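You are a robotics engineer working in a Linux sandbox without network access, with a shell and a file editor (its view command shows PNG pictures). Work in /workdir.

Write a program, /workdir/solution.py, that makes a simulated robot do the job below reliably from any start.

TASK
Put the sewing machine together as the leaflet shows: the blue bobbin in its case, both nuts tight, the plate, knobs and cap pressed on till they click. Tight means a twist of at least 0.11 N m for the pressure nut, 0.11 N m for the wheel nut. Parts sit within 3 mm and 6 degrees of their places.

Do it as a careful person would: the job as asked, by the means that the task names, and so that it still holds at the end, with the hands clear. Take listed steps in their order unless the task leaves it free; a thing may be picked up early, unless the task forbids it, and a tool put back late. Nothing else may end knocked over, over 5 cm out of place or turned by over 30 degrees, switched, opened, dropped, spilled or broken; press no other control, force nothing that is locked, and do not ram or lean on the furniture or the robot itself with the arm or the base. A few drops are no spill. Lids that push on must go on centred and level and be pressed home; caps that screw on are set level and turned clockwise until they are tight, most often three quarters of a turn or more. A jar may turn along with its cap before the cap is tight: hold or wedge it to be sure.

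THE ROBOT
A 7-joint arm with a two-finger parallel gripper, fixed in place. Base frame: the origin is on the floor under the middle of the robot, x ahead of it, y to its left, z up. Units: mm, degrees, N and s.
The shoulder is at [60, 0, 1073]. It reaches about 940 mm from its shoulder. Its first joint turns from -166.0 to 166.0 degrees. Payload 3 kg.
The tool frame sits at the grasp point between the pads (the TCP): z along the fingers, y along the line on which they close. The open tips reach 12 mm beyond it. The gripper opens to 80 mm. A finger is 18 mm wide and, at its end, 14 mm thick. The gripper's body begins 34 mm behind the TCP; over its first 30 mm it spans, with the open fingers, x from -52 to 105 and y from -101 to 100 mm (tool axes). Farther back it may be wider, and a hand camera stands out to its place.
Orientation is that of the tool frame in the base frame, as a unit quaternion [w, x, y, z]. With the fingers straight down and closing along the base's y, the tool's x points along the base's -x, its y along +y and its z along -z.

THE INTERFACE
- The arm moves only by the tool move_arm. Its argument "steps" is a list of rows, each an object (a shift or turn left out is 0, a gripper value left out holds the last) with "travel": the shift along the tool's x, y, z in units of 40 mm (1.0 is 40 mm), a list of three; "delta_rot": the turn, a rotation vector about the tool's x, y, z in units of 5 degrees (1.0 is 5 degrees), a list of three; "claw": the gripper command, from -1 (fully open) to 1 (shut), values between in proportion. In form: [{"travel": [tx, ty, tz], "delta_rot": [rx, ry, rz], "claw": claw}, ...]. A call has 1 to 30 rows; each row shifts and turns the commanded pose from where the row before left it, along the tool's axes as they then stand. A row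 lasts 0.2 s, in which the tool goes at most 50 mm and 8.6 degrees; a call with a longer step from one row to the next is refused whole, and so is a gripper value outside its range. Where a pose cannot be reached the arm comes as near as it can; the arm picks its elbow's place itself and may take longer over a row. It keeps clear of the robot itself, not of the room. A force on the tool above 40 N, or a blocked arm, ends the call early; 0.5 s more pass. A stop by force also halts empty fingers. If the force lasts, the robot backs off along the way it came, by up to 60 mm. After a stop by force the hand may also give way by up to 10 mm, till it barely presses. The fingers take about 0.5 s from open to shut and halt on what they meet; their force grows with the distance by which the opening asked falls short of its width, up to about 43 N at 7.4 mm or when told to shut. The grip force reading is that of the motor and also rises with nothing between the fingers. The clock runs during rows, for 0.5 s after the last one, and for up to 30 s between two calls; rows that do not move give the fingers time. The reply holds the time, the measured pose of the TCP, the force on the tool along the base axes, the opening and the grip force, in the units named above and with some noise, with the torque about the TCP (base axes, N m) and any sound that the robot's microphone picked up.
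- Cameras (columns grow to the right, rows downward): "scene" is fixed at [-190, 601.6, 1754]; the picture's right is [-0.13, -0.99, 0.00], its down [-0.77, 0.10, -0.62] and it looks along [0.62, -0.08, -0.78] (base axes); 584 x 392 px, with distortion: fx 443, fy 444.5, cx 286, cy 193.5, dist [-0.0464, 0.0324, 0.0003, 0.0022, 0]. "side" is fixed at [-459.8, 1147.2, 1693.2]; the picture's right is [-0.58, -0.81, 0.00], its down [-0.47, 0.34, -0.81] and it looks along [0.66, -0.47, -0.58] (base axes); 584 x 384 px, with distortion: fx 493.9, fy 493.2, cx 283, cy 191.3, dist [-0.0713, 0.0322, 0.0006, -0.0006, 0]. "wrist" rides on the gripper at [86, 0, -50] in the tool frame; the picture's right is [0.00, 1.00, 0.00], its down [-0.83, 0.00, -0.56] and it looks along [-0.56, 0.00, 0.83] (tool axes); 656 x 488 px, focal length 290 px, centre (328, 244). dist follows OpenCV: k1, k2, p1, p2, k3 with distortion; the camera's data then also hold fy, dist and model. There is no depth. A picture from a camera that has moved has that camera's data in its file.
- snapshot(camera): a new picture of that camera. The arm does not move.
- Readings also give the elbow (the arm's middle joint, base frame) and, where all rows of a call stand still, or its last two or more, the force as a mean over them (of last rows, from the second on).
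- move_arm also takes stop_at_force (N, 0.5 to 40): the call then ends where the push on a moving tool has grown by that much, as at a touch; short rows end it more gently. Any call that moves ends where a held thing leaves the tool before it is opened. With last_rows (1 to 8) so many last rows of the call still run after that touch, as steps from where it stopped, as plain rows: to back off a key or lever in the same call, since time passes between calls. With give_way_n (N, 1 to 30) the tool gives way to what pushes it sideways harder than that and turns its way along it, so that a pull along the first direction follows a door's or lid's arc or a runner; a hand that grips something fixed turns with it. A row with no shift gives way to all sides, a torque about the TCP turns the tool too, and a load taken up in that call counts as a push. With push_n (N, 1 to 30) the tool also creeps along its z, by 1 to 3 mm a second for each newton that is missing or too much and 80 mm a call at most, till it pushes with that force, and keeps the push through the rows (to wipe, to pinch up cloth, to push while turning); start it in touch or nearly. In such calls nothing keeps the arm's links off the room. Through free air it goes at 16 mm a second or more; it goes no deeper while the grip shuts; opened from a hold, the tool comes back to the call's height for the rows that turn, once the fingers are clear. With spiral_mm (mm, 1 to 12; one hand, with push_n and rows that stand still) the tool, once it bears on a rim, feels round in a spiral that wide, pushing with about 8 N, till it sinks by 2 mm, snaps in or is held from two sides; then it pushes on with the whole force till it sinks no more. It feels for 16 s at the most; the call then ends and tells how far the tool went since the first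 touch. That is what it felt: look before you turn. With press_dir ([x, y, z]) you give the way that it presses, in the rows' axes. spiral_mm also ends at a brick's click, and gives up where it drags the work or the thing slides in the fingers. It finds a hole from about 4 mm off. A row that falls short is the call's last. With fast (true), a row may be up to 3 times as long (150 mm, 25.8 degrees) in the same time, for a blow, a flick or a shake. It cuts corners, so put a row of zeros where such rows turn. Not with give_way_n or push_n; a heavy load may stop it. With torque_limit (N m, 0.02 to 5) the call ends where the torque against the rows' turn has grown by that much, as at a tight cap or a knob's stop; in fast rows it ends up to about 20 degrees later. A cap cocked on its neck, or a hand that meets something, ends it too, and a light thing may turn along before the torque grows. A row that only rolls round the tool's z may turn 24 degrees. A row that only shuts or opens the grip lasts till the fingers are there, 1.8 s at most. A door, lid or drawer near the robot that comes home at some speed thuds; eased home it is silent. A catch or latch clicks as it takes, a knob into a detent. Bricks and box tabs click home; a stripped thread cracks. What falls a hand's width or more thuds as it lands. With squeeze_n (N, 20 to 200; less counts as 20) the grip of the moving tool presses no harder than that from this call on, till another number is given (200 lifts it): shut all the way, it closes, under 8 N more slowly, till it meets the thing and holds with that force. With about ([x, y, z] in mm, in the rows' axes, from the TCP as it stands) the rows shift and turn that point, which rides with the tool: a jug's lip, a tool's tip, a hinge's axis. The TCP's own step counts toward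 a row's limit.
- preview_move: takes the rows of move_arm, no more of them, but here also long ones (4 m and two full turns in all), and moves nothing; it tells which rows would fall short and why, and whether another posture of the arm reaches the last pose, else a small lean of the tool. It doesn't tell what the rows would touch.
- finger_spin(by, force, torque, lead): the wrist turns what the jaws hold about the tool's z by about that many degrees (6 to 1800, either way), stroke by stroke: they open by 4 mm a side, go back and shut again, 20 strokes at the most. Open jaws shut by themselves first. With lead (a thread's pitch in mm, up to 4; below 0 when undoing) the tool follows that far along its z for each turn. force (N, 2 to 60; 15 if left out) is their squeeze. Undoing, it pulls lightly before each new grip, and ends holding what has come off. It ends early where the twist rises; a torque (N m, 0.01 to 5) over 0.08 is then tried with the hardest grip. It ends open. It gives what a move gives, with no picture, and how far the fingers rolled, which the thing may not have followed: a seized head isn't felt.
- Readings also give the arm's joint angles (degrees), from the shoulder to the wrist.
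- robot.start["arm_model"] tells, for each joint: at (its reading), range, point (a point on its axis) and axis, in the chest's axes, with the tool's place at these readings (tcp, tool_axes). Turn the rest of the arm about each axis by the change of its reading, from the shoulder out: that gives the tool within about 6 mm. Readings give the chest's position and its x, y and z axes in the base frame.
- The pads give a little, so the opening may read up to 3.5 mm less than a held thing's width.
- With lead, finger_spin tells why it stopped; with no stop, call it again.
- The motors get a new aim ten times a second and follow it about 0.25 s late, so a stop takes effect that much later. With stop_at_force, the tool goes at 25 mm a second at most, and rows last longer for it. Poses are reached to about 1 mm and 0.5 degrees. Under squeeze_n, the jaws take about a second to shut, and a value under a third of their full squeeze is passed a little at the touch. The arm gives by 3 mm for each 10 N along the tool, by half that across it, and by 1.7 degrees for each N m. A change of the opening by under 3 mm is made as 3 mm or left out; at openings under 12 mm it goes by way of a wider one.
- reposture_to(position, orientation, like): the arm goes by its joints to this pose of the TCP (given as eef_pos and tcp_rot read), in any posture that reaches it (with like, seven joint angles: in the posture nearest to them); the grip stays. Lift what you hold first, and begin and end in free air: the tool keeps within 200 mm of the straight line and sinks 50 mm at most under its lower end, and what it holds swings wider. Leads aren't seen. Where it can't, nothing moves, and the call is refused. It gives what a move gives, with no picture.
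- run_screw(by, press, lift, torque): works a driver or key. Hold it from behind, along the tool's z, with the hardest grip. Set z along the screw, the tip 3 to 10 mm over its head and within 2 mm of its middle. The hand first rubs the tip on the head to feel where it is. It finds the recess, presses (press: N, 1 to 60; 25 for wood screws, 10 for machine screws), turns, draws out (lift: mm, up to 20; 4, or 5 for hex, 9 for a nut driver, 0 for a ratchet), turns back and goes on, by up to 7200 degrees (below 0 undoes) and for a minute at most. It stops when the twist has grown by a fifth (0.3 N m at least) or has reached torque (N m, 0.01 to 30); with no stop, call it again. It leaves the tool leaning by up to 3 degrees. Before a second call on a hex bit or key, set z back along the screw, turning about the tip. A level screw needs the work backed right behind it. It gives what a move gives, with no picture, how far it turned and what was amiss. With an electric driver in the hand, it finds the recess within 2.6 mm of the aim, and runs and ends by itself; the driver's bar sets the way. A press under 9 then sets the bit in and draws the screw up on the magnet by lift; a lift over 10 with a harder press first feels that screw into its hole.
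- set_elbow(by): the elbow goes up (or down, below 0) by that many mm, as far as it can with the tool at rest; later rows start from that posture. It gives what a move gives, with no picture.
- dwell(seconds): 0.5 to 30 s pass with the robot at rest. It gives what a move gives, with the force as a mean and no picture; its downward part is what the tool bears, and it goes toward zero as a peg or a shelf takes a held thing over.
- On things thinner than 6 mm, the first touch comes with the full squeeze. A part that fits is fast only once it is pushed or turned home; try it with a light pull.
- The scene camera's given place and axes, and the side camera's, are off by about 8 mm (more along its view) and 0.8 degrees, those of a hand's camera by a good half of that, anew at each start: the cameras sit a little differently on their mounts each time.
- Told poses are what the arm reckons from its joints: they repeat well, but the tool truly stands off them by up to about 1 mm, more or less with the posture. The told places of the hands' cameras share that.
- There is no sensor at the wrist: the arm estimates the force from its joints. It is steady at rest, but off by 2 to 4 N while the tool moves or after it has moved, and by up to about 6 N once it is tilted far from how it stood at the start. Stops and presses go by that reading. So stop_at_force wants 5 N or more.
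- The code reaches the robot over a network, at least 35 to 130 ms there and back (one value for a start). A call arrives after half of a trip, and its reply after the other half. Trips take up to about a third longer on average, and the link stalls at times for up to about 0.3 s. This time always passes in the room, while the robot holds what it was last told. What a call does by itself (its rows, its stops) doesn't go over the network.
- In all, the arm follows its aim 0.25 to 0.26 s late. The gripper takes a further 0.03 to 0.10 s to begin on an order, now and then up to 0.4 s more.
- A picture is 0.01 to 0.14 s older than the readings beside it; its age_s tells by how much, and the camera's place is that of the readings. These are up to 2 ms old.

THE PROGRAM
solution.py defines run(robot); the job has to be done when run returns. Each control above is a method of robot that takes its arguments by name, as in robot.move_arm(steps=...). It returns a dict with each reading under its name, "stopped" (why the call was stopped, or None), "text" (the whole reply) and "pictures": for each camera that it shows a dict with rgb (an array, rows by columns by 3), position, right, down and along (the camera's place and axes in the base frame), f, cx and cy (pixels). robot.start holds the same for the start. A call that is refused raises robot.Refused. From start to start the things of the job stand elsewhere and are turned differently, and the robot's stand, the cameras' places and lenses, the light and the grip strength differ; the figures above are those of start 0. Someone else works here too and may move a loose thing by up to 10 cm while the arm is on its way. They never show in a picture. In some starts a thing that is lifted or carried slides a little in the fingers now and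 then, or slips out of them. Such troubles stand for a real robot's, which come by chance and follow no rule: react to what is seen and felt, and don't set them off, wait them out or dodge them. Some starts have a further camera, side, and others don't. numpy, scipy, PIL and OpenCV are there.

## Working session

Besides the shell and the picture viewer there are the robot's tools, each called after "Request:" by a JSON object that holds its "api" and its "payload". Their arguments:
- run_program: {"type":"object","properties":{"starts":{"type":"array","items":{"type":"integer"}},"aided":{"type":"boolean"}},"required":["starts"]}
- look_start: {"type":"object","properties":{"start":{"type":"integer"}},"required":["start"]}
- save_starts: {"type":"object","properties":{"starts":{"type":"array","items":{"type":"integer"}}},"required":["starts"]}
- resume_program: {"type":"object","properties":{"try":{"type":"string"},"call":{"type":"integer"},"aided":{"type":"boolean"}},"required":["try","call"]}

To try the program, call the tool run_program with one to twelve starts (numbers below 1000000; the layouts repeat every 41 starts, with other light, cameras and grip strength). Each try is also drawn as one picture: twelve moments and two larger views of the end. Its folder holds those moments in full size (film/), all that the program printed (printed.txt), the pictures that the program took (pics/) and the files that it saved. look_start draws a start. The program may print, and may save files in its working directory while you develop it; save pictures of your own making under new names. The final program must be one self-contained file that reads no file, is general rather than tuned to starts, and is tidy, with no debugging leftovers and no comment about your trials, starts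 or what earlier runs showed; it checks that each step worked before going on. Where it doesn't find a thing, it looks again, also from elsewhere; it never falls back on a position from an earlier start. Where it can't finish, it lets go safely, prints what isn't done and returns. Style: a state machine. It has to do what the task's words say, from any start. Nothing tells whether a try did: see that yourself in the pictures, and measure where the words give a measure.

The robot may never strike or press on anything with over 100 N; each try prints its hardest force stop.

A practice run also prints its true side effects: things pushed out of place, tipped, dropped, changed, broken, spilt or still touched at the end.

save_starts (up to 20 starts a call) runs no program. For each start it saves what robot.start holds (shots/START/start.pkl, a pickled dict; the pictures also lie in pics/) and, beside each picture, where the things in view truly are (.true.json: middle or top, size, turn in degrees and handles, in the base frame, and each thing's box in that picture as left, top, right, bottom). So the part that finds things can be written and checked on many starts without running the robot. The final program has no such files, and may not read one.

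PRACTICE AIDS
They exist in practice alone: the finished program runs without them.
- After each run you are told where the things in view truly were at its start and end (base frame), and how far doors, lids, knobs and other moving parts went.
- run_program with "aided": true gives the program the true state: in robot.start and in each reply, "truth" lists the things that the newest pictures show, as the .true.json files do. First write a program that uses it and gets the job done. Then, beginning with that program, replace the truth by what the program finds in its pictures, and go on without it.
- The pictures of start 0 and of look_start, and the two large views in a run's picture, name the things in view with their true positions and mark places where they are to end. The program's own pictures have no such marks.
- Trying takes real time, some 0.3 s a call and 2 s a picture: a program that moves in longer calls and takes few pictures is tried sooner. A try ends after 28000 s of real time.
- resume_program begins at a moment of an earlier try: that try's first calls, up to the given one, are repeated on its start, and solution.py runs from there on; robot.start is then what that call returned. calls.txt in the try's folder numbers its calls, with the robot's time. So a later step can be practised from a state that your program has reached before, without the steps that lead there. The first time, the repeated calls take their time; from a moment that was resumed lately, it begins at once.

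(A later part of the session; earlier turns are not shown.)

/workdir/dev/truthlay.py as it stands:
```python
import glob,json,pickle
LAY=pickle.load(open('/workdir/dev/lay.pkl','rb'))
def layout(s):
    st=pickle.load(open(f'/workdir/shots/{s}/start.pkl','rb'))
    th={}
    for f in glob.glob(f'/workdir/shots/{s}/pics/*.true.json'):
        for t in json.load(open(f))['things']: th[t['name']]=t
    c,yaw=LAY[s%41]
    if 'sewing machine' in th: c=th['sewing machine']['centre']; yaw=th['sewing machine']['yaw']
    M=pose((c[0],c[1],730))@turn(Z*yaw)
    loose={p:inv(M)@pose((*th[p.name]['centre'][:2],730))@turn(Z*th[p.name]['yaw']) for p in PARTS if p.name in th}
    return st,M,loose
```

```bash
cd /workdir; cat src/e_view.py src/f_machine.py src/g_outline.py src/h_finder.py
```

```text
# ---------------------------------------------------------------- pictures

def told_pose(picture):
    return pose(picture["position"], square(np.column_stack([picture[k] for k in ("right", "down", "along")])))


class View:
    """A picture, and the pose of the camera that took it."""

    def __init__(self, picture, tcp=None, opening=80.0):
        self.rgb = picture["rgb"].astype(np.float32)
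        self.focal = np.array([picture["f"], picture.get("fy", picture["f"])])
        self.centre = np.array([picture["cx"], picture["cy"]], float)
        self.bend = np.array(picture.get("dist", np.zeros(5)), float)
        self.told = self.pose = told_pose(picture)
        self.tcp = tcp
        self.opening = opening
        self.tool = None

    @property
    def eye(self):
        return self.pose[:3, 3]

    def project(self, points):
        local = (np.asarray(points, float) - self.eye) @ self.pose[:3, :3]
        flat = local[..., :2] / np.maximum(local[..., 2:], 1e-3)
        if self.bend.any():
            square_radius = np.minimum((flat ** 2).sum(-1, keepdims=True), 1)
            flat = flat * (1 + square_radius * (self.bend[0] + square_radius * self.bend[1]))
        return np.clip(flat * self.focal + self.centre, -1e4, 1e4)

    def on_level(self, pixel, z):
        """Where the ray through a pixel meets the level z, or None."""
        flat = (np.asarray(pixel) - self.centre) / self.focal
        ray = self.pose[:3, :3] @ (*flat / (1 + self.bend[0] * flat @ flat), 1)
        reach = (z - self.eye[2]) / ray[2]
        return self.eye + ray * reach if 0 < reach < 2500 else None

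    def shows(self, points, margin=2):
        pixels = self.project(points)
        return ((pixels > margin) & (pixels < np.array(self.rgb.shape[1::-1]) - 1 - margin)).all(-1)

    def sees(self, points, solids=()):
        """Whether the points are in the picture, and hidden neither by the fingers nor by the solids."""
        seen = self.shows(points)
        for solid in (*solids, *finger_solids(self.tool, self.opening)):
            seen &= ~solid.hides(self.eye, points)
        return seen

    @cached_property
    def slopes(self):
        """The colour gradients' products xx, xy and yy at each pixel."""
        soft = cv2.GaussianBlur(np.sqrt(self.rgb + 8) * 22, (0, 0), 0.6)
        dx, dy = (cv2.Scharr(soft, cv2.CV_32F, *order, scale=1 / 32) for order in ((1, 0), (0, 1)))
        return np.dstack([(dx * dx).sum(2), (dx * dy).sum(2), (dy * dy).sum(2)])

    def read(self, points, image=None):
        """The colours, or the values of a map of the picture, that are seen at the points."""
        return sample(self.rgb if image is None else image, self.project(points))


def finger_solids(tool, opening):
    spans = ((9.5, 7.5, 2, 11), (11, 13, -15, 8), (12, 22, -31, 10))
    return [Solid(tool @ pose((0, side * (opening / 2 + thick - 0.5), z)), (wide, thick, long))
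            for side in (-1, 1) for wide, thick, z, long in spans]


def sample(image, pixels):
    flat = pixels.reshape(-1, 2).astype(np.float32)
    rows = np.vstack([flat, np.zeros((256 - len(flat) % 256, 2), np.float32)]).reshape(-1, 256, 2)
    values = cv2.remap(image, rows, None, cv2.INTER_LINEAR).reshape((-1,) + image.shape[2:])
    return values[:len(flat)].reshape(pixels.shape[:-1] + image.shape[2:])


def level_grid(x0, x1, y0, y1, z, step):
    x, y = np.meshgrid(np.arange(x0, x1 + step / 2, step), np.arange(y0, y1 + step / 2, step))
    return np.stack([x, y, np.full(x.shape, float(z))], -1)


def summit(before, at, after):
    """Where a parabola through three values has its top, from the middle one."""
    return (before - after) / (2 * np.minimum(before - 2 * at + after, -1e-9))


class Lens:
    """How the wrist camera sits on the hand; `error` is what has been found to differ from the told values."""

    def __init__(self, picture, tool):
        self.mount = inv(tool) @ told_pose(picture)
        self.error = np.zeros(9)

    def in_tool(self, error=None):
        error = self.error if error is None else error
        return self.mount @ pose(error[:3]) @ turn(error[3:6])

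    def settle(self, view, origin, error=None):
        """Give a view its pose, and that of the tool, in the frame `origin`."""
        error = self.error if error is None else error
        axes = turn(error[6:])[:3, :3] @ view.told[:3, :3] @ self.mount[:3, :3].T
        view.tool = inv(origin) @ pose(view.tcp, axes)
        view.pose = view.tool @ self.in_tool(error)
        return view

    def tool_for(self, eye, target, up):
        """The tool pose from which the camera looks at a target."""
        ahead = unit(np.subtract(target, eye))
        return aimed(eye, ahead, np.cross(ahead, up)) @ inv(self.in_tool())


# ---------------------------------------------------------------- finding the machine

TABLE_HEIGHT = 730.0
FELT = np.array([24, 0, 227.7])
DIAMONDS = lattice(-107.4 + 15.2 * np.arange(19), (-67, 67), (55.2,))
PAD_CORNERS = lattice((9,), (-49.2, 49.2), (9.45,))
GOLD_SPOTS = lattice(np.linspace(-100, 165, 12), (-70, 70), (55,))
BLACK_SPOTS = np.vstack([lattice(np.linspace(-175, 175, 9), (-45, 45), (55,)),
                         lattice((-80, -10, 50, 90, 140), (0,), (195,)), lattice((-180, -135), (-75, 75), (55,))])
WOOD_SPOTS = np.vstack([lattice(np.linspace(-190, 190, 10), (-96, 96), (27,)),
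                        lattice((-201, 201), (-70, -25, 25, 70), (27,))])
TABLE_SPOTS = np.vstack([lattice(np.linspace(-200, 200, 9), (-125, 125), (0,)),
                         lattice((-230, 230), (-80, -25, 25, 80), (0,))])


def felt_places(view, z):
    """The red patches of about the size of the felt under the reel pin."""
    r, g, b = np.moveaxis(cv2.GaussianBlur(view.rgb, (0, 0), 0.8), 2, 0)
    red = (r - g > 0.13 * r + 6) & (b > 0.8 * g) & (r > b + 8)
    count, _, stats, middles = cv2.connectedComponentsWithStats(red.astype(np.uint8))
    for k in range(1, count):
        place = view.on_level(middles[k], z)
        if place is not None and stats[k, 4] >= 6:
            if 12 < max(stats[k, 2:4]) * norm(place - view.eye) / view.focal[0] < 60:
                yield place


def spot_machine(view, shoulder):
    """How well a view (in the base frame) shows the machine with its front to the robot, and its rough pose."""
    r, g, b = np.moveaxis(cv2.GaussianBlur(view.rgb, (0, 0), 1), 2, 0)
    light = (r + g + b) / 3 + 12
    looks = ((GOLD_SPOTS, ((r + g) / 2 - b) / light * 4 * (r > 0.98 * g)),
             (BLACK_SPOTS, (105 - light) / 35 * (np.abs(g - r) < 14)),
             (WOOD_SPOTS, (r - g) / light * 7), (TABLE_SPOTS, (g - r) / light * 9 * (light > 60)))
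    looks = [(spots, np.clip(image, 0, 1)) for spots, image in looks]
    turns = np.array([turn(Z * yaw) @ pose(-FELT) for yaw in range(-180, 180, 2)])
    best = 0.0, None
    for felt in felt_places(view, TABLE_HEIGHT + FELT[2]):
        frames = pose(felt) @ turns
        score = (((shoulder - frames[:, :3, 3]) * frames[:, :3, 1]).sum(1) < -250).astype(float)
        for spots, image in looks:
            points = spots @ frames[:, :3, :3].transpose(0, 2, 1) + frames[:, None, :3, 3]
            score *= (view.read(points, image).mean(1) + 0.03) ** 0.25
        if score.max() > best[0]:
            best = score.max(), frames[score.argmax()]
    return best


def diamonds_in(view, lost):
    """Which gold diamonds a view shows, and at which pixels, if the machine is lost "far", "near" or not at all."""
    grid = level_grid(-160, 220, -120, 120, 55.2, 0.5)
    stamp = level_grid(-7, 7, -6, 6, 0, 0.5)
    stamp = cv2.GaussianBlur((np.abs(stamp) @ (1 / 5.5, 1 / 4, 0) < 1).astype(np.float32), (0, 0), 1.6)
    match = cv2.matchTemplate(view.read(grid, view.rgb[..., 0] - view.rgb[..., 2]), stamp, cv2.TM_CCOEFF_NORMED)
    corner = grid[12, 14]
    cells = (DIAMONDS - corner)[:, :2] * 2
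    if lost:
        felts = [place for place in felt_places(view, FELT[2]) if norm(place - FELT) < 35]
        felt = min(felts, key=lambda place: norm(place - FELT), default=FELT) if lost == "far" else FELT
        turned = np.array([carry(turn(Z * yaw), DIAMONDS - FELT) + felt for yaw in np.arange(-5, 5.1, 0.25)])
        shifts = lattice(np.arange(-6, 6.1), np.arange(-10, 10.1), (0,))
        guesses = ((turned[:, None] + shifts[None, :, None] - corner)[..., :2] * 2).reshape(-1, len(DIAMONDS), 2)
        cells = guesses[(sample(np.maximum(match, 0), guesses) ** 3).sum(1).argmax()]
    found, places = [], []
    for k, (i, j) in enumerate(np.round(cells).astype(int)):
        patch = match[max(j - 6, 0):j + 7, max(i - 6, 0):i + 7]
        if patch.shape != (13, 13):
            continue
        v, u = np.unravel_index(patch.argmax(), patch.shape)
        if patch[v, u] > 0.8 and 0 < u < 12 and 0 < v < 12:
            cell = i + u - 6 + summit(*patch[v, u - 1:u + 2]), j + v - 6 + summit(*patch[v - 1:v + 2, u]), 0
            place = corner + np.array(cell) / 2
            if view.shows(place + lattice((-7, 7), (-6, 6), (0,))).all():
                found.append(k)
                places.append(place)
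    return np.array(found, int), view.project(np.reshape(places, (-1, 3)))


def pad_corners_in(views):
    """The pixels at which the views show the outer corners of the open fingers' dark pads."""
    run = np.arange(-5, 5.01, 0.1)
    corners = []
    for corner in PAD_CORNERS:
        outward = Y * np.sign(corner[1])
        for way, aside, offsets in ((outward, Z, np.arange(-11, -4.0)), (Z, outward, np.arange(-6, -2.0))):
            points = corner + run[:, None] * way + offsets[:, None, None] * aside
            light = np.median([view.read(carry(view.tool, points)) for view in views], 0).mean((0, 2))
            rise = np.gradient(light)
            weight = np.maximum(rise - rise.max() / 2, 0)
            corner = corner + way * (weight @ run) / (weight.sum() + 1e-9)
        corners.append(corner)
    return views[0].project(carry(views[0].tool, corners))


def calibrate(views, lens, origin):
    """Fit the camera's mount, and the machine's pose that it gives, to the diamonds and the open fingers."""
    def moved(x):
        return origin @ pose(x[9:12]) @ turn(Z * x[12])

    def misfit(x):
        misses = [lens.settle(view, moved(x), x[:9]).project(DIAMONDS[which]) - pixels for view, which, pixels in seen]
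        if corners is not None:
            misses += 10 * [seen[0][0].project(carry(seen[0][0].tool, PAD_CORNERS)) - corners]
        return np.concatenate([np.concatenate(misses).ravel(), x[:9] / np.repeat((5, 0.5, 0.1), 3) * 0.6])

    x = np.concatenate([lens.error, np.zeros(4)])
    for lost in ("far", None):
        seen = [(view, *diamonds_in(lens.settle(view, moved(x), x[:9]), lost)) for view in views]
        seen = [sight for sight in seen if len(sight[1]) >= 5]
        if len(seen) <= len(views) // 2:
            raise Trouble("the pattern on the machine's bed is not seen")
        corners = None if lost or len(seen) < 3 else pad_corners_in(views)
        fit = least_squares(misfit, x, loss="soft_l1", f_scale=0.3)
        x = fit.x
    if np.quantile(np.abs(fit.fun[:-9]), 0.8) > 0.7:
        raise Trouble("the pictures of the machine do not agree")
    lens.error = x[:9]
    for view in views:
        lens.settle(view, moved(x))
    return moved(x)


def machine_in(view):
    """The machine's pose by one view, in the frame in which it was last at the origin; None if it is not there."""
    which, pixels = diamonds_in(view, lost="near")
    if len(which) < 10:
        return None

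    def frame(x):
        return pose((x[0], x[1], 0)) @ turn(Z * x[2])

    fit = least_squares(lambda x: (view.project(carry(frame(x), DIAMONDS[which])) - pixels).ravel(), np.zeros(3),
                        loss="soft_l1", f_scale=0.3)
    return frame(fit.x) if np.quantile(np.abs(fit.fun), 0.8) < 0.7 else None

# ---------------------------------------------------------------- fitting a part's outline

# Circles as radius, height and the side from which they are seen; then the flank's radius and heights.
RINGS = {
    "bobbin case": ([(17.2, 15.7, "all"), (12.8, 16, "all"), (17.4, 1.5, "near")], (17.5, 2, 15)),
    "wound bobbin": ([(10.5, 11.4, "all"), (3, 11.5, "all"), (9.8, 0.8, "near")], (9.8, 1, 8)),
    "presser spring": ([(6.4, 19.2, "far"), (6.4, 0.8, "near")], (6.4, 1, 19)),
    "pressure nut": ([(11.4, 13.1, "far"), (10.6, 14, "near"), (3.3, 13.3, "all"), (11.4, 1, "near")], (11.4, 1, 13)),
    "stitch knob": ([(18.8, 20.2, "all"), (17.2, 22, "all")], (18.8, 1, 20)),
    "tension knob": ([(13.8, 18.2, "all"), (12.2, 20, "all")], (13.8, 1, 18)),
    "hand wheel": ([(43, 14, "all"), (16.2, 35.5, "all"), (6.3, 35.5, "all")], (16.2, 16, 35)),
    "wheel nut": ([(15.8, 15.2, "all"), (14, 17, "all")], (15.8, 1, 15)),
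    "empty bobbin": ([(10.5, 11.4, "all"), (3, 11.5, "all"), (10.5, 0.3, "near")], None),
    "thread reel": ([(15.5, 43.8, "all"), (3.3, 44, "all"), (14.4, 2, "near")], (14.4, 3, 38)),
    "reel cap": ([(12.9, 13.2, "all"), (11.2, 15, "all"), (12.9, 0.5, "near")], (12.9, 1, 13)),
}


def outline(part, eye):
    """Points on the edges that an eye sees of a part, and the edges' directions, all in the part's frame."""
    if part is PLATE:
        t = np.linspace(-0.85, 0.85, 14)
        runs = [(lattice(30 * t, (-28, 28), (2.5,)), X), (lattice((-30, 30), 28 * t, (2.5,)), Y),
                (lattice((-4.5, 4.5), 13 * t[::2], (16,)), Y), (lattice(4.5 * t[::4], (-13, 13), (16,)), X)]
    else:
        rings, flank = RINGS[part.name]
        runs = []
        for radius, z, side in rings:
            angle = np.linspace(0, 2 * np.pi, int(20 + 2.5 * radius), endpoint=False)
            out = np.column_stack([np.cos(angle), np.sin(angle), 0 * angle])
            facing = out @ eye - radius
            out = out[{"all": np.full(len(out), True), "near": facing > 10, "far": facing < 20}[side]]
            runs.append((out * radius + Z * z, np.cross(Z, out)))
        away = norm(eye[:2])
        if flank and away > 2.5 * flank[0]:
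            for side in (-1, 1):
                out = carry(turn(Z * side * np.degrees(np.arccos(flank[0] / away))), eye * (1, 1, 0)) / away
                runs.append((out * flank[0] + lattice((0,), (0,), np.arange(flank[1], flank[2], 2.0)), Z))
    return np.vstack([points for points, _ in runs]), np.vstack([points * 0 + along for points, along in runs])


def edge_scores(view, points, directions, frames):
    """For each frame, how well edges in the picture run along the outline, from 0 to 1."""
    axes, places = frames[:, :3, :3].transpose(0, 2, 1), frames[:, None, :3, 3]
    pixels = view.project(points @ axes + places)
    tx, ty = np.moveaxis(unit(view.project((points + directions * 0.2) @ axes + places) - pixels + 1e-9), -1, 0)
    xx, xy, yy = np.moveaxis(sample(view.slopes, pixels), -1, 0)
    along = tx * tx * xx + 2 * tx * ty * xy + ty * ty * yy
    across = np.sqrt(np.maximum(xx + yy - 3 * along, 0))
    return (across / (across + 14)).mean(1)


def fit_outline(views, part, T, freedom, solids=(), step=1.0):
    """The pose near T at which a part's outline fits the views best, and how well.

    `freedom` tells how far to search along and about the part's x, y and z.
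    """
    freedom = np.array(freedom, float)
    steps = np.where(freedom > 0, step * np.repeat((1, 50 / max(part.radius, 14)), 3), 0)
    spans = [np.arange(-(far // by), far // by + 1) * by if by else (0.0,) for far, by in zip(freedom, steps)]
    best, score = np.zeros(6), 0.0
    for _ in range(4):
        changes = best + lattice(*spans)
        frames = np.tile(np.eye(4), (len(changes), 1, 1))
        frames[:, :3, 3] = changes[:, :3]
        frames[:, :3, :3] = Rotation.from_rotvec(changes[:, 3:], degrees=True).as_matrix()
        frames, middle = T @ frames, T @ pose(best[:3]) @ turn(best[3:])
        scores, weight = np.zeros(len(frames)), 1e-9
        for view in views:
            points, directions = outline(part, carry(inv(middle), view.eye))
            seen = view.sees(carry(middle, points), solids)
            if seen.sum() >= 12:
                chunks = np.array_split(frames, len(frames) // 2000 + 1)
                scores += seen.sum() * np.concatenate([edge_scores(view, points[seen], directions[seen], c) for c in chunks])
                weight += seen.sum()
        if not scores.any():
            return T, 0.0
        best, score = changes[scores.argmax()], scores.max() / weight
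        steps = steps / 2.5
        spans = [np.arange(-2, 3) * by if by else (0.0,) for by in steps]
    return T @ pose(best[:3]) @ turn(best[3:]), score



# ---------------------------------------------------------------- finding the loose parts

# Radius and height at which the top is read; the top's and the flank's redness, blueness and
# lightness, as logarithms against those of the table.
COLOURS = {
    "bobbin case": (15, 16, (0.12, 0.10, -0.62), (0.00, 0.01, -1.28)),
    "wound bobbin": (6.5, 11.5, (0.15, 0.08, 0.05), (-0.15, 0.38, -1.30)),
    "cover plate": (21, 3, (0.14, 0.09, 0.03), None),
    "presser spring": (5.5, 19, (0.08, 0.07, -0.35), (0.04, 0.05, -0.75)),
    "pressure nut": (7, 14, (0.36, -0.75, -0.04), (0.19, -0.72, -0.80)),
    "stitch knob": (12, 22, (0.21, -0.02, 0.26), (0.13, -0.08, -0.43)),
    "tension knob": (9, 20, (0.90, 0.07, -0.73), (0.62, -0.03, -1.33)),
    "hand wheel": (30, 12, (0.17, 0.09, -1.38), None),
    "wheel nut": (10, 17, (0.15, 0.06, -0.12), (0.01, 0.00, -0.35)),
    "empty bobbin": (6.5, 11.5, (0.14, 0.09, 0.05), (0.11, 0.08, -0.37)),
    "thread reel": (9.5, 44, (0.19, 0.05, 0.33), (-0.28, 0.57, -0.98)),
    "reel cap": (8, 15, (0.18, 0.06, 0.28), (0.12, 0.02, -0.29)),
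}
CIRCLE = np.array([carry(turn(Z * angle), X) for angle in range(0, 360, 15)])
SCREENS = MACHINE + [LEAFLET_BOARD]


def tones(rgb):
    r, g, b = np.moveaxis(np.log(rgb + 10), -1, 0)
    return np.stack([r - g, b - g, g], -1)


def open_table(points):
    """Whether the points lie over the part of the table on which loose things can stand."""
    inside = (np.abs(points[..., 0]) < 570) & (np.abs(points[..., 1]) < -TABLE_FRONT - 3)
    return inside & (MACHINE[0].distance(points) > 5) & (LEAFLET_BOARD.distance(points) > 0)


@lru_cache(maxsize=16)
def against_table(view):
    """The picture's tones less those of the table in it, or None if it shows no table."""
    points = level_grid(-570, 570, TABLE_FRONT, -TABLE_FRONT, 0, 15).reshape(-1, 3)
    points = points[open_table(points) & view.sees(points, SCREENS)]
    image = tones(cv2.GaussianBlur(view.rgb, (0, 0), 0.7))
    return image - np.median(view.read(points, image), 0) if len(points) > 20 else None


def oddness(views, points, screens):
    """How unlike the table the points look in the view where they do least: about 1 on a thing, NaN if unseen."""
    least = np.full(len(points), np.nan)
    for view in views:
        if against_table(view) is not None:
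            asked = np.flatnonzero(view.shows(points) & ~(least < 0.5))
            seen = asked[view.sees(points[asked], screens)]
            odd = norm(view.read(points[seen], against_table(view)) / (0.09, 0.09, 0.7), axis=-1)
            least[seen] = np.fmin(least[seen], odd)
    return least


def blobs(views, screens):
    """The middle and the radius of each thing that the views show on the table."""
    points = level_grid(-570, 570, TABLE_FRONT, -TABLE_FRONT, 6, 2)
    table = open_table(points)
    odd = np.zeros(table.shape, np.float32)
    odd[table] = np.nan_to_num(oddness(views, points[table], screens))
    found = cv2.GaussianBlur(np.minimum(odd, 1.5), (0, 0), 1) > 0.75
    depth = cv2.GaussianBlur(cv2.distanceTransform(found.astype(np.uint8), cv2.DIST_L2, 5), (0, 0), 0.6) * 2
    things = []
    while depth.max() > 2.2 and len(things) < 30:
        cell = np.unravel_index(depth.argmax(), depth.shape)
        things.append((points[cell] * (1, 1, 0), depth[cell]))
        depth[norm(points - points[cell], axis=-1) < 1.4 * depth[cell] + 9] = 0
    return things


def colour_misfit(views, part, T, screens):
    """How unlike the part the colours at this pose are; up to about 1 for the part itself."""
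    radius, height, top, flank = COLOURS[part.name]
    readings = [], []
    for view in views:
        near = CIRCLE[CIRCLE @ unit(carry(inv(T), view.eye)) > 0.3]
        rings = CIRCLE * radius + Z * height, near * part.radius * 0.93 + Z * part.height * 0.4
        for reading, ring in zip(readings, rings):
            points = carry(T, ring)
            points = points[view.sees(points, screens)]
            if against_table(view) is not None and len(points) > 3:
                reading.append(np.median(view.read(points, against_table(view)), 0))
    misses = [(np.median(reading, 0) - wanted) / (np.abs(wanted) * (0.3, 0.3, 0) + (0.07, 0.07, 0.5))
              for reading, wanted in zip(readings, (top, flank)) if reading and wanted]
    return float(np.mean(norm(misses, axis=1))) if misses else 9.0


def examine(views, part, T, reach, screens):
    """The pose within `reach` of T at which the part stands best, and how sure that is."""
    spin = (90 if reach > 8 else 8) * (part is PLATE)
    T, score = fit_outline(views, part, T, (reach, reach, 0, 0, 0, spin), screens, step=1.5 if reach > 5 else 1)
    return T, score / (1 + (colour_misfit(views, part, T, screens) / 2) ** 2)


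def find_parts(views, parts, screens):
    """The poses of those of the parts that the views show standing on the table."""
    things = blobs(views, screens)
    poses, scores = {}, np.zeros((len(things), len(parts)))
    for i, (middle, radius) in enumerate(things):
        seeing = sorted((view for view in views if view.sees(middle[None] + Z * 8, screens)[0]),
                        key=lambda view: norm(view.eye - middle))[:3]
        for k, part in enumerate(parts):
            if 0.45 * min(part.radius, 28) - 2 < radius < 1.3 * part.radius + 6:
                poses[i, k], scores[i, k] = examine(seeing, part, pose(middle), 6 + part.height / 4 + part.radius / 6, screens)
    pairs = zip(*linear_sum_assignment(scores ** 2, maximize=True))
    return {parts[k]: poses[i, k] for i, k in pairs if scores[i, k] > 0.3}
```

```bash
cd /workdir; cat dev/spy.py dev/mk.sh dev/lib.py; cut -c1-220 runs/017_start24/spy.txt | head -120
```

```text
# ---- development only
import pickle, traceback
np.set_printoptions(suppress=True,precision=2,linewidth=220)
STATES=('find_machine','survey','search','choose','approach','grasp','lift','set_down','bring','insert','press','spin','stroke','release','verify','back_off')
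class Spy(Job):
    def __init__(s,robot):
        s.log=[]; s.truth={}; s.state=''; s.calls=0; s.lines=[]
        Job.__init__(s,Tap(robot,s))
    def say(s,*a): s.lines.append(' '.join(str(x) for x in a))
    def snap(s):
        v=Job.snap(s); d=s.robot.last
        s.log.append(dict(name=s.state+(' '+s.part.name if s.part else ''),pic=d['pictures']['wrist'],tcp=v.tcp,opening=v.opening,aim=s.arm.aim,truth=d.get('truth'),origin=s.arm.origin,hold=s.hold,loose={p.name:T for p,T in s.plan.loose.items()},mounted=[p.name for p in s.plan.mounted],call=s.calls))
        for t in d.get('truth') or []:
            o=s.truth.get(t['name']); s.truth[t['name']]=t
            if o and (norm(np.subtract(o['centre'],t['centre']))>2.5 or abs(o['tilt']-t['tilt'])>5) and not (s.part and t['name']==s.part.name and s.state in('insert','verify','set_down')):
                s.say('   !moved',t['name'],carry(inv(s.arm.origin),o['centre']).round(),'->',carry(inv(s.arm.origin),t['centre']).round(),'tilt',t['tilt'],'in',s.state)
        return v
    def true(s,p): t=s.truth.get(p.name); return (carry(inv(s.arm.origin),t['centre']),t['tilt']) if t else (np.zeros(3),-1)
    def check_hold(s):
        Job.check_hold(s); H,sc=s.seen_hold; D=inv(s.hold)@H; c,tilt=s.true(s.part)
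        s.say('   hold fit',D[:3,3],turn_of(D)[1].round(1),round(sc,2),'true',carry(inv(s.arm.tool@s.hold),c)-Z*s.part.height/2,tilt)
    def after_setback(s,t):
        s.say('   TROUBLE',t,s.arm.reading['time']); return Job.after_setback(s,t)
    def run(s):
        for n in STATES:
            if hasattr(s,n): setattr(s,n,s.wrap(n,getattr(s,n)))
        try: Job.run(s)
        finally: s.save()
    def save(s):
        open('spy.txt','w').write('\n'.join(s.lines)+'\n')
        pickle.dump(dict(log=s.log,origin=s.arm.origin,error=s.lens.error,mount=s.lens.mount),open('log.pkl','wb'))
    def wrap(s,n,f):
        def g():
            s.state=n
            try: return f()
            finally:
                o=''
                if n=='survey': o=f'{s.arm.origin[:3,3]} found {len(s.plan.loose)}'
                if n=='choose' and s.grip: o=f'lean {np.degrees(np.arccos(np.clip(-s.grip.hold[2,2],-1,1))):.0f} direct {s.grip.direct} cost {s.grip.way.cost:.1f}'
                if n=='grasp': o=f'w{s.arm.opening} g{s.arm.reading["gripper_force"]}'
                if n in('insert','press') and s.hold is not None: o=f'h{s.height():.1f} F{s.arm.force@s.part.seat[:3,:3]} off{s.offset}'
                if n=='stroke': o=np.array(s.twists[0])
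                if n=='verify' and hasattr(s,'seen_seat'): d,sc,sh=s.seen_seat; c,tilt=s.true(s.part); o=f'{d} {sc:.2f} shift {None if sh is None else (sh[:2,3],turn_of(sh)[2].round(2))} true {carry(inv(s.part.seat),c)-Z*s.part.height/2} {tilt}'
                if o is not None and (len(o) or n in('set_down','back_off','spin')): s.say(f'#{s.calls} {n} {s.part.name if s.part else ""}',o)
        return g
class Tap:
    def __init__(s,robot,spy): s.r=robot; s.spy=spy; s.start=robot.start; s.Refused=robot.Refused
    def __getattr__(s,n):
        def f(**k):
            s.spy.calls+=1; s.last=d=getattr(s.r,n)(**k)
            if d.get('heard') or (d.get('stopped') and 'as much as was asked' not in d['stopped']) or 'spiral_mm' in k or n=='finger_spin':
                s.spy.say(f'   #{s.spy.calls} {s.spy.state} {n}',d.get('heard') or '',(d.get('stopped') or '')[:110],{x:d[x] for x in d if x not in ('time','eef_pos','tcp_rot','ft_force','mean force','ft_torque','gripper_force','joint angles','elbow','chest position','chest axes',"joints allow a turn about the tool's z of",'text','stopped','pictures','truth','taken','heard')})
            return d
        return f
def run(robot): Spy(robot).run()
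cd /workdir; cat src/[a-y]_*.py "$@" > solution.py; python3 -m py_compile solution.py && python3 -m pyflakes solution.py 2>/dev/null | grep -v redefinition; rm -rf __pycache__; true
import glob as _g, sys, pickle, json, time
for _f in sorted(_g.glob('/workdir/src/[a-y]_*.py')): exec(compile(open(_f).read(),_f,'exec'))
sys.path.insert(0,'/workdir/dev'); from mont import mont
exec(open('/workdir/dev/truthlay.py').read())
np.set_printoptions(suppress=True,precision=2,linewidth=200)
def load(run):
    D=pickle.load(open(f'/workdir/runs/{run}/log.pkl','rb'))
    lens=Lens.__new__(Lens); lens.mount=D['mount']; lens.error=D['error']; V=[]
    for l in D['log']:
        v=lens.settle(View(l['pic'],l['tcp'],l['opening']),D['origin']); v.name=l['name']; v.log=l; V.append(v)
    return D,lens,V
BY={p.name:p for p in PARTS}
def u8(x): return np.clip(x,0,255).astype(np.uint8)
def crop(v,P,half,size=300):
    c=v.project(P); r=half*290/norm(P-v.eye); g=np.linspace(-r,r,size); gx,gy=np.meshgrid(g,g)
    im=u8(cv2.remap(v.rgb,(gx+c[0]).astype(np.float32),(gy+c[1]).astype(np.float32),cv2.INTER_CUBIC))
    return im,(lambda uv:(uv-c+r)*(size-1)/(2*r))
def show(v,p,T,solids=(),size=300,zoom=1.4):
    im,f=crop(v,carry(T,Z*p.height/2),max(p.radius,p.height/2)*zoom+3,size)
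    pts,_=outline(p,carry(inv(T),v.eye)); W=carry(T,pts); W=W[v.sees(W,solids)]
    for u in f(v.project(W)): cv2.circle(im,(int(round(u[0])),int(round(u[1]))),1,(255,0,255),-1)
    return im
def truth_of(D,first=True):
    th={}
    for l in D['log']:
        if first and l['name']!='survey': continue
        for t in l.get('truth') or []: th[t['name']]=t
    out={}
    for p in PARTS:
        if p.name in th:
            t=th[p.name]; T=inv(D['origin'])@pose(t['centre'])@turn(Z*t['yaw']); T[2,3]=0; out[p]=T
    return out
#35 survey  [403.61 409.46 730.22] found 12
#35 choose bobbin case lean 10 direct True cost 0.3
#46 grasp bobbin case w33.0 g42.3
   hold fit [0.59 0.   0.1 ] -1.1 0.43 true [ 0.55  0.4  -0.02] 0
   #57 insert move_arm  stopped in row 3: it sank and bears again, or is held from two sides; the commanded pose is now the measured o {'grip_width': 32.6, 'the tool went since the first touch': [0.5, -0.6, 0.1], 'stoppe
#58 insert bobbin case h7.6 F[-0.35  0.92 -1.  ] off[1.2  0.28]
#72 verify bobbin case [0.3  0.03 0.54] 0.50 shift (array([-0.22,  0.23]), np.float64(-0.01)) true [ 1.15  0.06 -0.02] 0
#72 choose wound bobbin lean 10 direct True cost 1.1
#83 grasp wound bobbin w19.3 g42.6
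   hold fit [ 1.54 -0.06  0.24] -0.2 0.66 true [ 0.5  -0.4  -0.37] 0
   #96 insert move_arm   {'grip_width': 19.3, 'the tool went since the first touch': [-1.6, 0.3, -0.1]}
#97 insert wound bobbin h7.2 F[-1.06  0.35 -0.3 ] off[-0.8  -0.58]
#111 verify wound bobbin [-0.5   0.16  0.5 ] 0.71 shift (array([-0.08,  0.08]), np.float64(0.01)) true [-0.27  0.06  0.03] 0
#111 choose cover plate lean 10 direct True cost 0.6
#122 grasp cover plate w25.3 g42.1
   hold fit [-0.22 -0.   -0.16] -1.3 0.76 true [ 0.48 -0.32 -0.62] 0
   #132 insert move_arm  stopped in row 3: it sank and bears again, or is held from two sides; the commanded pose is now the measured o {'grip_width': 25.3, 'the tool went since the first touch': [0.6, 0.9, -0.2], 'stopp
#133 insert cover plate h2.8 F[ 0.77 -4.31 -1.  ] off[0.14 0.77]
#140 press cover plate h2.5 F[  1.05 -11.53  20.6 ] off[0.14 0.77]
   TROUBLE it does not click 227.3
#141 back_off cover plate 
#150 set_down cover plate 
#150 choose cover plate lean 10 direct True cost 0.1
   !moved cover plate [-154.  -12.  103.] -> [-300. -174.    8.] tilt 0 in approach
#159 grasp cover plate w25.3 g42.3
   hold fit [-0.  -0.  -0.4] -1.0 0.74 true [-0.01 -0.04 -0.02] 0
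   #169 insert move_arm  stopped in row 3: it sank and bears again, or is held from two sides; the commanded pose is now the measured o {'grip_width': 25.3, 'the tool went since the first touch': [0.2, 0.9, -0.2], 'stopp
#170 insert cover plate h3.2 F[ 1.62 -4.03  0.7 ] off[-0.27  0.85]
#177 press cover plate h3.1 F[ 1.76 -9.97 22.7 ] off[-0.27  0.85]
   TROUBLE it does not click 280.8
#178 back_off cover plate 
#187 set_down cover plate 
#187 choose cover plate lean 10 direct True cost 0.1
   !moved cover plate [-154.  -12.  103.] -> [-301. -174.    8.] tilt 0 in approach
#196 grasp cover plate w25.3 g42.1
   hold fit [-0.58  0.    0.  ] -1.3 0.76 true [-0.41  0.51 -0.11] 1
   #206 insert move_arm  stopped in row 3: it sank and bears again, or is held from two sides; the commanded pose is now the measured o {'grip_width': 25.3, 'the tool went since the first touch': [0.3, 1.0, -0.2], 'stopp
#207 insert cover plate h2.7 F[ 2.61 -3.04  0.8 ] off[-0.52  0.92]
#214 press cover plate h2.8 F[ 1.83 -6.51 21.4 ] off[-0.52  0.92]
   TROUBLE it does not click 333.9
#215 back_off cover plate 
#224 set_down cover plate 
#224 choose cover plate lean 10 direct True cost 0.1
   !moved cover plate [-154.  -13.  103.] -> [-301. -174.    8.] tilt 0 in approach
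#233 grasp cover plate w25.3 g41.7
   hold fit [ 1.23  0.06 -0.3 ] -1.0 0.77 true [ 0.87  0.51 -0.22] 0
   #243 insert move_arm  stopped in row 3: it sank and bears again, or is held from two sides; the commanded pose is now the measured o {'grip_width': 25.3, 'the tool went since the first touch': [0.3, 0.9, -0.3], 'stopp
#244 insert cover plate h3.3 F[ 1.13 -1.98  0.5 ] off[0.18 0.32]
#251 press cover plate h3.0 F[ 1.48 -8.7  21.6 ] off[0.18 0.32]
   TROUBLE it does not click 386.5
#252 back_off cover plate 
#261 set_down cover plate 
#261 choose cover plate lean 10 direct True cost 0.1
   !moved cover plate [-155.  -13.  103.] -> [-299. -174.    8.] tilt 0 in approach
#270 grasp cover plate w25.3 g41.7
   hold fit [ 1.86  0.24 -2.84] 4.6 0.62 true [ 1.13  0.37 -5.02] 0
   #280 insert move_arm  stopped in row 3: it sank and bears again, or is held from two sides; the commanded pose is now the measured o {'grip_width': 25.3, 'the tool went since the first touch': [0.3, 1.0, -0.4], 'stopp
#281 insert cover plate h6.9 F[ 2.97 -4.25 -1.  ] off[0.23 0.21]
   TROUBLE it stops 6 mm short 431.8
#282 back_off cover plate 
#291 set_down cover plate 
#291 choose cover plate lean 10 direct True cost 0.1
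   !moved cover plate [-155.  -13.   98.] -> [-300. -174.    8.] tilt 0 in approach
#300 grasp cover plate w25.3 g41.8
   hold fit [-0.06  0.06  0.1 ] -1.0 0.76 true [ 0.34  0.19 -0.02] 0
   #310 insert move_arm  stopped in row 3: it sank and bears again, or is held from two sides; the commanded pose is now the measured o {'grip_width': 25.3, 'the tool went since the first touch': [0.3, 0.6, -0.1], 'stopp
#311 insert cover plate h2.7 F[ 1.48 -1.06  1.1 ] off[0.03 0.49]
#318 press cover plate h1.6 F[  4.16 -12.8   29.5 ] off[0.03 0.49]
   TROUBLE it does not click 484.3
#319 back_off cover plate 
#328 set_down cover plate 
#328 choose cover plate lean 10 direct True cost 0.1
   !moved cover plate [-154.  -12.  103.] -> [-301. -174.    8.] tilt 0 in approach
#337 grasp cover plate w25.3 g42.1
   hold fit [ 2.09 -0.18  0.8 ] 2.0 0.73 true [ 0.34  0.1  -0.12] 1
   #347 insert move_arm  stopped in row 3: it sank and bears again, or is held from two sides; the commanded pose is now the measured o {'grip_width': 25.3, 'the tool went since the first touch': [0.0, -0.2, -0.2], 'stop
#348 insert cover plate h3.1 F[-4.1   3.82 -2.3 ] off[0.38 0.03]
#355 press cover plate h2.9 F[-1.77 -4.03 19.7 ] off[0.38 0.03]
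   TROUBLE it does not click 541.0
#356 back_off cover plate 
   #360 set_down reposture_to  the held thing left the tool; the commanded pose is now the measured one {'grip_width': 0.0}
#360 set_down cover plate 
   TROUBLE the arm was stopped on its way: the held thing left the tool; the commanded pose is now the measured one 549.4
```

```bash
cd /workdir; cut -c1-220 runs/017_start12/spy.txt | head -120; cat runs/017_start24/printed.txt | tail -20; ls runs/017_start24
```

```text
#30 survey  [403.64 480.   730.14] found 12
#30 choose bobbin case lean 10 direct True cost 0.2
#41 grasp bobbin case w33.4 g31.0
   hold fit [ 0.78  0.   -0.06] -1.3 0.38 true [-0.38 -0.49 -0.82] 0
   #51 insert move_arm  stopped in row 3: it sank and bears again, or is held from two sides; the commanded pose is now the measured o {'grip_width': 33.4, 'out of reach, approached as far as the arm can': 'row 3 (row 3:
#52 insert bobbin case h10.4 F[-1.63  3.6   0.9 ] off[-1.73  1.88]
#65 verify bobbin case [-0.84  0.9   1.84] 0.34 shift (array([0.23, 0.08]), np.float64(-0.01)) true [ 0.12 -0.68 10.06] 34
#65 choose wound bobbin lean 0 direct False cost 0.7
#78 grasp wound bobbin w19.6 g31.1
   #81 set_down reposture_to thud the held thing left the tool; the commanded pose is now the measured one {'grip_width': 0.0}
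#81 set_down wound bobbin 
   TROUBLE the arm was stopped on its way: the held thing left the tool; the commanded pose is now the measured one 115.8
#81 back_off wound bobbin 
   !moved wound bobbin [-262.   88.    6.] -> [-305.  107.    6.] tilt 180 in search
#85 choose wound bobbin lean 10 direct True cost 0.4
#95 grasp wound bobbin w19.6 g31.0
   hold fit [1.98 0.   0.82] -1.4 0.7 true [-0.3   0.18 -0.17] 180
   #105 insert move_arm  stopped in row 3: it sank and bears again, or is held from two sides; the commanded pose is now the measured o {'grip_width': 19.6, 'out of reach, approached as far as the arm can': 'row 3 (row 3
#106 insert wound bobbin h10.3 F[-0.43  1.7   1.1 ] off[ 1.29 -0.82]
   !moved bobbin case [-154.  -13.   53.] -> [-153.  -13.   43.] tilt 0 in verify
   #113 verify move_arm  stopped in row 22: the force on the tool passed its limit at 61 N (the readings are from after the stop); the  {'grip_width': 59.7, 'stops so far': '1, the hardest at 61 N', 'stopped in row 22': 
#113 verify wound bobbin [-0.84  0.9   1.84] 0.34 shift (array([0.23, 0.08]), np.float64(-0.01)) true [ 0.12 -0.68  6.11] 149
   TROUBLE the arm was stopped on its way: stopped in row 22: the force on the tool passed its limit at 61 N (the readings are from after the stop); the commanded pose is now the measured one 157.5
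#113 back_off wound bobbin 
#113 choose cover plate lean 10 direct True cost 0.4
#124 grasp cover plate w25.5 g30.9
   hold fit [ 1.58  0.16 -3.64] 2.4 0.76 true [ 0.35 -0.06 -3.72] 1
   #134 insert move_arm   {'grip_width': 25.5, 'out of reach, approached as far as the arm can': 'row 3 (row 3: joint 2, 7 at its end (1 is at the shoulder); short by 0.0 mm and 0.0 degrees)', 'the tool went since the fi
#135 insert cover plate h5.0 F[0.07 1.2  2.9 ] off[ 0.13 -0.61]
   TROUBLE it stops 4 mm short 202.0
#136 back_off cover plate 
   #139 set_down reposture_to  the force on the tool passed its limit at 44 N (the readings are from after the stop); the commanded pose is n {'grip_width': 25.5, 'stops so far': '2, the hardest at 61 N'}
#139 set_down cover plate 
   TROUBLE the arm was stopped on its way: the force on the tool passed its limit at 44 N (the readings are from after the stop); the commanded pose is now the measured one 206.8
#139 back_off cover plate 
#147 set_down cover plate 
#147 choose cover plate lean 10 direct True cost 0.2
   !moved wound bobbin [-153.  -12.   51.] -> [-153.  -12.   45.] tilt 180 in approach
   !moved cover plate [-155.  -12.  100.] -> [-180. -189.    8.] tilt 0 in approach
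#156 grasp cover plate w25.5 g30.9
   hold fit [ 0.14 -0.16 -0.56] -3.6 0.71 true [-0.9   0.02 -0.21] 0
   #166 insert move_arm   {'grip_width': 25.5, 'out of reach, approached as far as the arm can': 'row 3 (row 3: joint 2, 7 at its end (1 is at the shoulder); short by 0.0 mm and 0.0 degrees)', 'the tool went since the fi
#167 insert cover plate h1.6 F[-5.09  0.42  3.1 ] off[0.76 0.08]
#174 press cover plate h1.4 F[-5.08 -7.93 31.1 ] off[0.76 0.08]
   TROUBLE it does not click 263.4
#175 back_off cover plate 
#184 set_down cover plate 
#184 choose cover plate lean 10 direct True cost 0.2
   !moved cover plate [-153.  -12.  103.] -> [-181. -188.    8.] tilt 0 in approach
#193 grasp cover plate w25.5 g30.9
   hold fit [1.38 0.16 0.26] 3.1 0.73 true [ 0.26 -0.14 -0.02] 0
   #203 insert move_arm  stopped in row 3: it sank and bears again, or is held from two sides; the commanded pose is now the measured o {'grip_width': 25.5, 'out of reach, approached as far as the arm can': 'row 3 (row 3
#204 insert cover plate h2.7 F[-4.38  0.42  0.7 ] off[0.38 0.1 ]
#211 press cover plate h2.8 F[-1.06 -4.17 19.3 ] off[0.38 0.1 ]
   TROUBLE it does not click 314.9
#212 back_off cover plate 
#221 set_down cover plate 
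#221 choose cover plate lean 10 direct True cost 0.2
   !moved cover plate [-154.  -11.  103.] -> [-180. -189.    8.] tilt 0 in approach
#230 grasp cover plate w25.5 g31.0
   hold fit [ 0.68  0.16 -0.16] 3.0 0.73 true [-0.45  0.19 -0.42] 0
   #240 insert move_arm   {'grip_width': 25.5, 'out of reach, approached as far as the arm can': 'row 3 (row 3: joint 2, 7 at its end (1 is at the shoulder); short by 0.0 mm and 0.0 degrees)', 'the tool went since the fi
#241 insert cover plate h2.8 F[ 3.1  11.18  4.7 ] off[-1.14 -0.26]
#248 press cover plate h2.6 F[ 4.59  3.61 26.9 ] off[-1.14 -0.26]
   TROUBLE it does not click 375.2
#249 back_off cover plate 
#259 set_down cover plate 
#259 choose cover plate lean 10 direct True cost 0.2
   !moved cover plate [-155.  -12.  103.] -> [-179. -188.    8.] tilt 0 in approach
#268 grasp cover plate w25.5 g31.1
   hold fit [1.48 0.16 0.24] 3.0 0.74 true [ 0.53 -0.26 -0.22] 0
   #278 insert move_arm   {'grip_width': 25.5, 'out of reach, approached as far as the arm can': 'row 3 (row 3: joint 2, 7 at its end (1 is at the shoulder); short by 0.0 mm and 0.0 degrees)', 'the tool went since the fi
#279 insert cover plate h2.4 F[-0.85  0.99  2.  ] off[ 0.06 -0.71]
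#286 press cover plate h2.3 F[-0.63 -4.88 26.2 ] off[ 0.06 -0.71]
   TROUBLE it does not click 437.2
#287 back_off cover plate 
   #289 set_down reposture_to thud the held thing left the tool; the commanded pose is now the measured one {'grip_width': 0.0, 'stops so far': '2, the hardest at 61 N'}
#289 set_down cover plate 
   TROUBLE the arm was stopped on its way: the held thing left the tool; the commanded pose is now the measured one 442.4
#289 back_off cover plate 
   !moved cover plate [-155.  -12.  103.] -> [-176.  -18.   63.] tilt 0 in search
#329 choose cover plate lean 15 direct False cost 2.7
   TROUBLE it is no longer where it was 504.3
bobbin case: in place
wound bobbin: in place
cover plate: it does not click
cover plate: it does not click
cover plate: it does not click
cover plate: it does not click
cover plate: it stops 6 mm short
cover plate: it does not click
cover plate: it does not click
cover plate: the arm was stopped on its way: the held thing left the tool; the commanded pose is now the measured one
Not done: cover plate, presser spring, pressure nut, stitch knob, tension knob, hand wheel, wheel nut, empty bobbin, thread reel, reel cap
calls.txt
film
film.png
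log.pkl
pics
printed.txt
solution.py
spy.txt
```

```bash
cd /workdir; sed -n 50,60p runs/017_start24/calls.txt | cut -c1-300;  sed -n 126,141p runs/017_start24/calls.txt | cut -c1-300; cat runs/012_start29/printed.txt | cut -c1-200 | head -60
```

```text
50 89.3 s move_arm
51 89.3 s snapshot
52 91.6 s move_arm
53 93.5 s move_arm
54 104.0 s move_arm
55 105.0 s move_arm
56 106.3 s move_arm
57 107.6 s move_arm
58 108.4 s move_arm
59 108.5 s snapshot
60 109.4 s move_arm
126 212.5 s move_arm
127 218.9 s move_arm
128 219.7 s move_arm
129 221.0 s move_arm
130 222.0 s move_arm
131 223.0 s move_arm
132 224.2 s move_arm
133 225.3 s move_arm
134 226.3 s move_arm
135 227.3 s move_arm
136 228.2 s move_arm
137 229.7 s reposture_to
138 232.0 s reposture_to
139 234.4 s reposture_to
140 236.0 s reposture_to
141 237.6 s move_arm
machine [403.43 409.67 730.21] -44.95 7 0.13 [ 2.03 -0.51 13.1  -0.09 -0.09  0.25  0.05  0.01  0.08] t 51.5
bobbin case lean -10 [  80.14    8.35    1.47  155.57    4.1    25.93 -172.21]
  fit [-0.17  0.73] 0.52
  down t63.9 w49.0 g0.1 [] []
  fit2 [-3.25 -3.25  0.  ] 0.09
  shut t66.3 w0.0 g13.8 [] []
  fit3 [ 0.54 -2.13  0.  ] 0.14 hold [ 1.29  1.03 23.93] nominal [ 3.38 -0.   23.15]
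  lift1 t68.6 w0.0 g13.6 [] []
  lift t70.2 w0.0 g13.8 [] []
   lifted [-2.12  2.3   1.87] 0.17 w 0.0
  LOST {'name': 'bobbin case', 'centre': [196.0, 345.0, 738.0], 'size': [35.0, 35.0, 16.0], 'yaw': -17.0, 'tilt': 0, 'foot_top_z': [730.0, 746.0]}
bobbin case lean -10 [ 33.95  11.71  20.75 157.94 -72.4    3.59  68.02]
  fit [-0.25  0.14] 0.52
  down t84.5 w49.3 g0.1 [] []
  fit2 [0.34 0.18 0.  ] 0.52
  shut t86.8 w32.9 g25.5 [] []
  fit3 [0.4 0.4 0. ] 0.52 hold [ 2.76 -0.15 23.16] nominal [ 3.38 -0.   23.15]
  lift1 t89.2 w32.9 g25.0 [] []
  lift t90.9 w32.9 g25.9 [] []
   lifted [ 0.42  0.01 -0.3 ] 0.56 w 32.9
  posture [115.2   34.41 -47.06 121.59  24.15  40.92  98.19] [115.2  34.4 -47.  121.5  23.8  41.   98.6]
   brought [0.33 0.16 0.01] 0.35 w 32.9
  entry t100.8 w32.9 g25.4 at[ 0.1   0.07 23.1 ] ax[-0.11 -0.09] F[0.78 1.91 1.8 ] T[-0.26  0.04  0.16] [] []
  in t102.9 w32.9 g24.8 at[-0.03 -0.4   9.6 ] ax[-0.15  0.02] F[-0.35  2.05  2.6 ] T[-0.18  0.11  0.05] [] []
  open t103.7 w43.0 g0.1 [] []
  truth [-0.7  -0.67 -1.21] 0 -120.0
wound bobbin lean -10 [109.32  30.31 -15.99 124.68  -0.5   20.19  55.3 ]
  fit [-0.4  -0.43] 0.65
  down t114.0 w34.9 g0.0 [] []
  fit2 [ 0.3  -0.62  0.  ] 0.68
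  shut t116.2 w19.4 g25.4 [] []
  fit3 [ 0.76 -0.82  0.  ] 0.72 hold [ 1.66 -0.01 19.79] nominal [ 2.68 -0.   19.21]
  lift1 t118.6 w19.4 g25.0 [] []
  lift t120.1 w19.4 g25.2 [] []
   lifted [ 1.11  0.   -0.76] 0.7 w 19.4
  posture [114.97  34.84 -46.74 121.52  24.92  40.64  97.71] [113.7  33.9 -45.4 121.7  23.   40.3  98.8]
   brought [ 1.02 -0.01 -0.74] 0.57 w 19.4
  entry t125.2 w19.4 g25.0 at[-0.06  0.36 20.4 ] ax[-0.1   0.22] F[1.49 1.06 1.6 ] T[-0.1  -0.04  0.07] [] []
  in t126.9 w19.4 g25.1 at[-0.41  0.01 11.4 ] ax[-0.1   0.23] F[0.21 1.48 1.8 ] T[-0.14  0.01  0.19] [] []
  open t127.7 w29.5 g0.1 [] []
  truth [-1.41  0.03  1.04] 0 30.0
cover plate lean -10 [ 82.48  47.72   0.21  90.32   7.27  33.05 -30.16]
  fit [ 0.26 -0.03] 0.61
  down t140.8 w39.4 g0.0 [] []
  fit2 [-0.54  0.34  0.  ] 0.5
  shut t143.1 w25.6 g25.3 [] []
  fit3 [-0.44  0.    0.  ] 0.61 hold [ 2.16 -0.06 17.98] nominal [ 2.51 -0.   18.22]
  lift1 t145.6 w25.6 g25.1 [] []
  lift t147.0 w25.6 g24.8 [] []
   lifted [ 0.  -0.1 -0. ] 0.6 w 25.6
  posture [114.71  34.37 -46.5  121.76  24.18  40.36  98.14] [114.6  34.3 -46.4 121.7  23.9  40.5  98.2]
   brought [ 0.59  0.1  -0.26] 0.69 w 25.6
  entry t155.8 w25.6 g24.9 at[-0.07 -0.23 10.3 ] ax[-0.07  0.15] F[-0.35  1.49  0.4 ] T[-0.05 -0.01  0.12] [] []
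  in t158.2 w25.6 g25.0 at[0.21 0.19 1.3 ] ax[-0.07  0.15] F[0.78 1.91 2.2 ] T[-0.14 -0.07  0.06] ["stopped in row 7: the force on the tool changed by as much as was asked; the commanded pose now lies
  press t161.6 w25.7 g25.3 at[ 0.46  0.4  -1.  ] ax[ 0.02 -0.07] F[ 7.21 -6.37 27.4 ] T[-0.39  0.06  0.15] ['heard: snap'] ['heard']
  open t163.4 w33.7 g0.1 [] []
  truth [ 0.01  0.03 -0.21] 0 135.0
presser spring lean 0 [109.69  21.88 -12.93 137.17  12.88  21.96  90.7 ]
  fit [-0.22 -0.65] 0.64
  down t176.1 w26.6 g0.0 [] []
```

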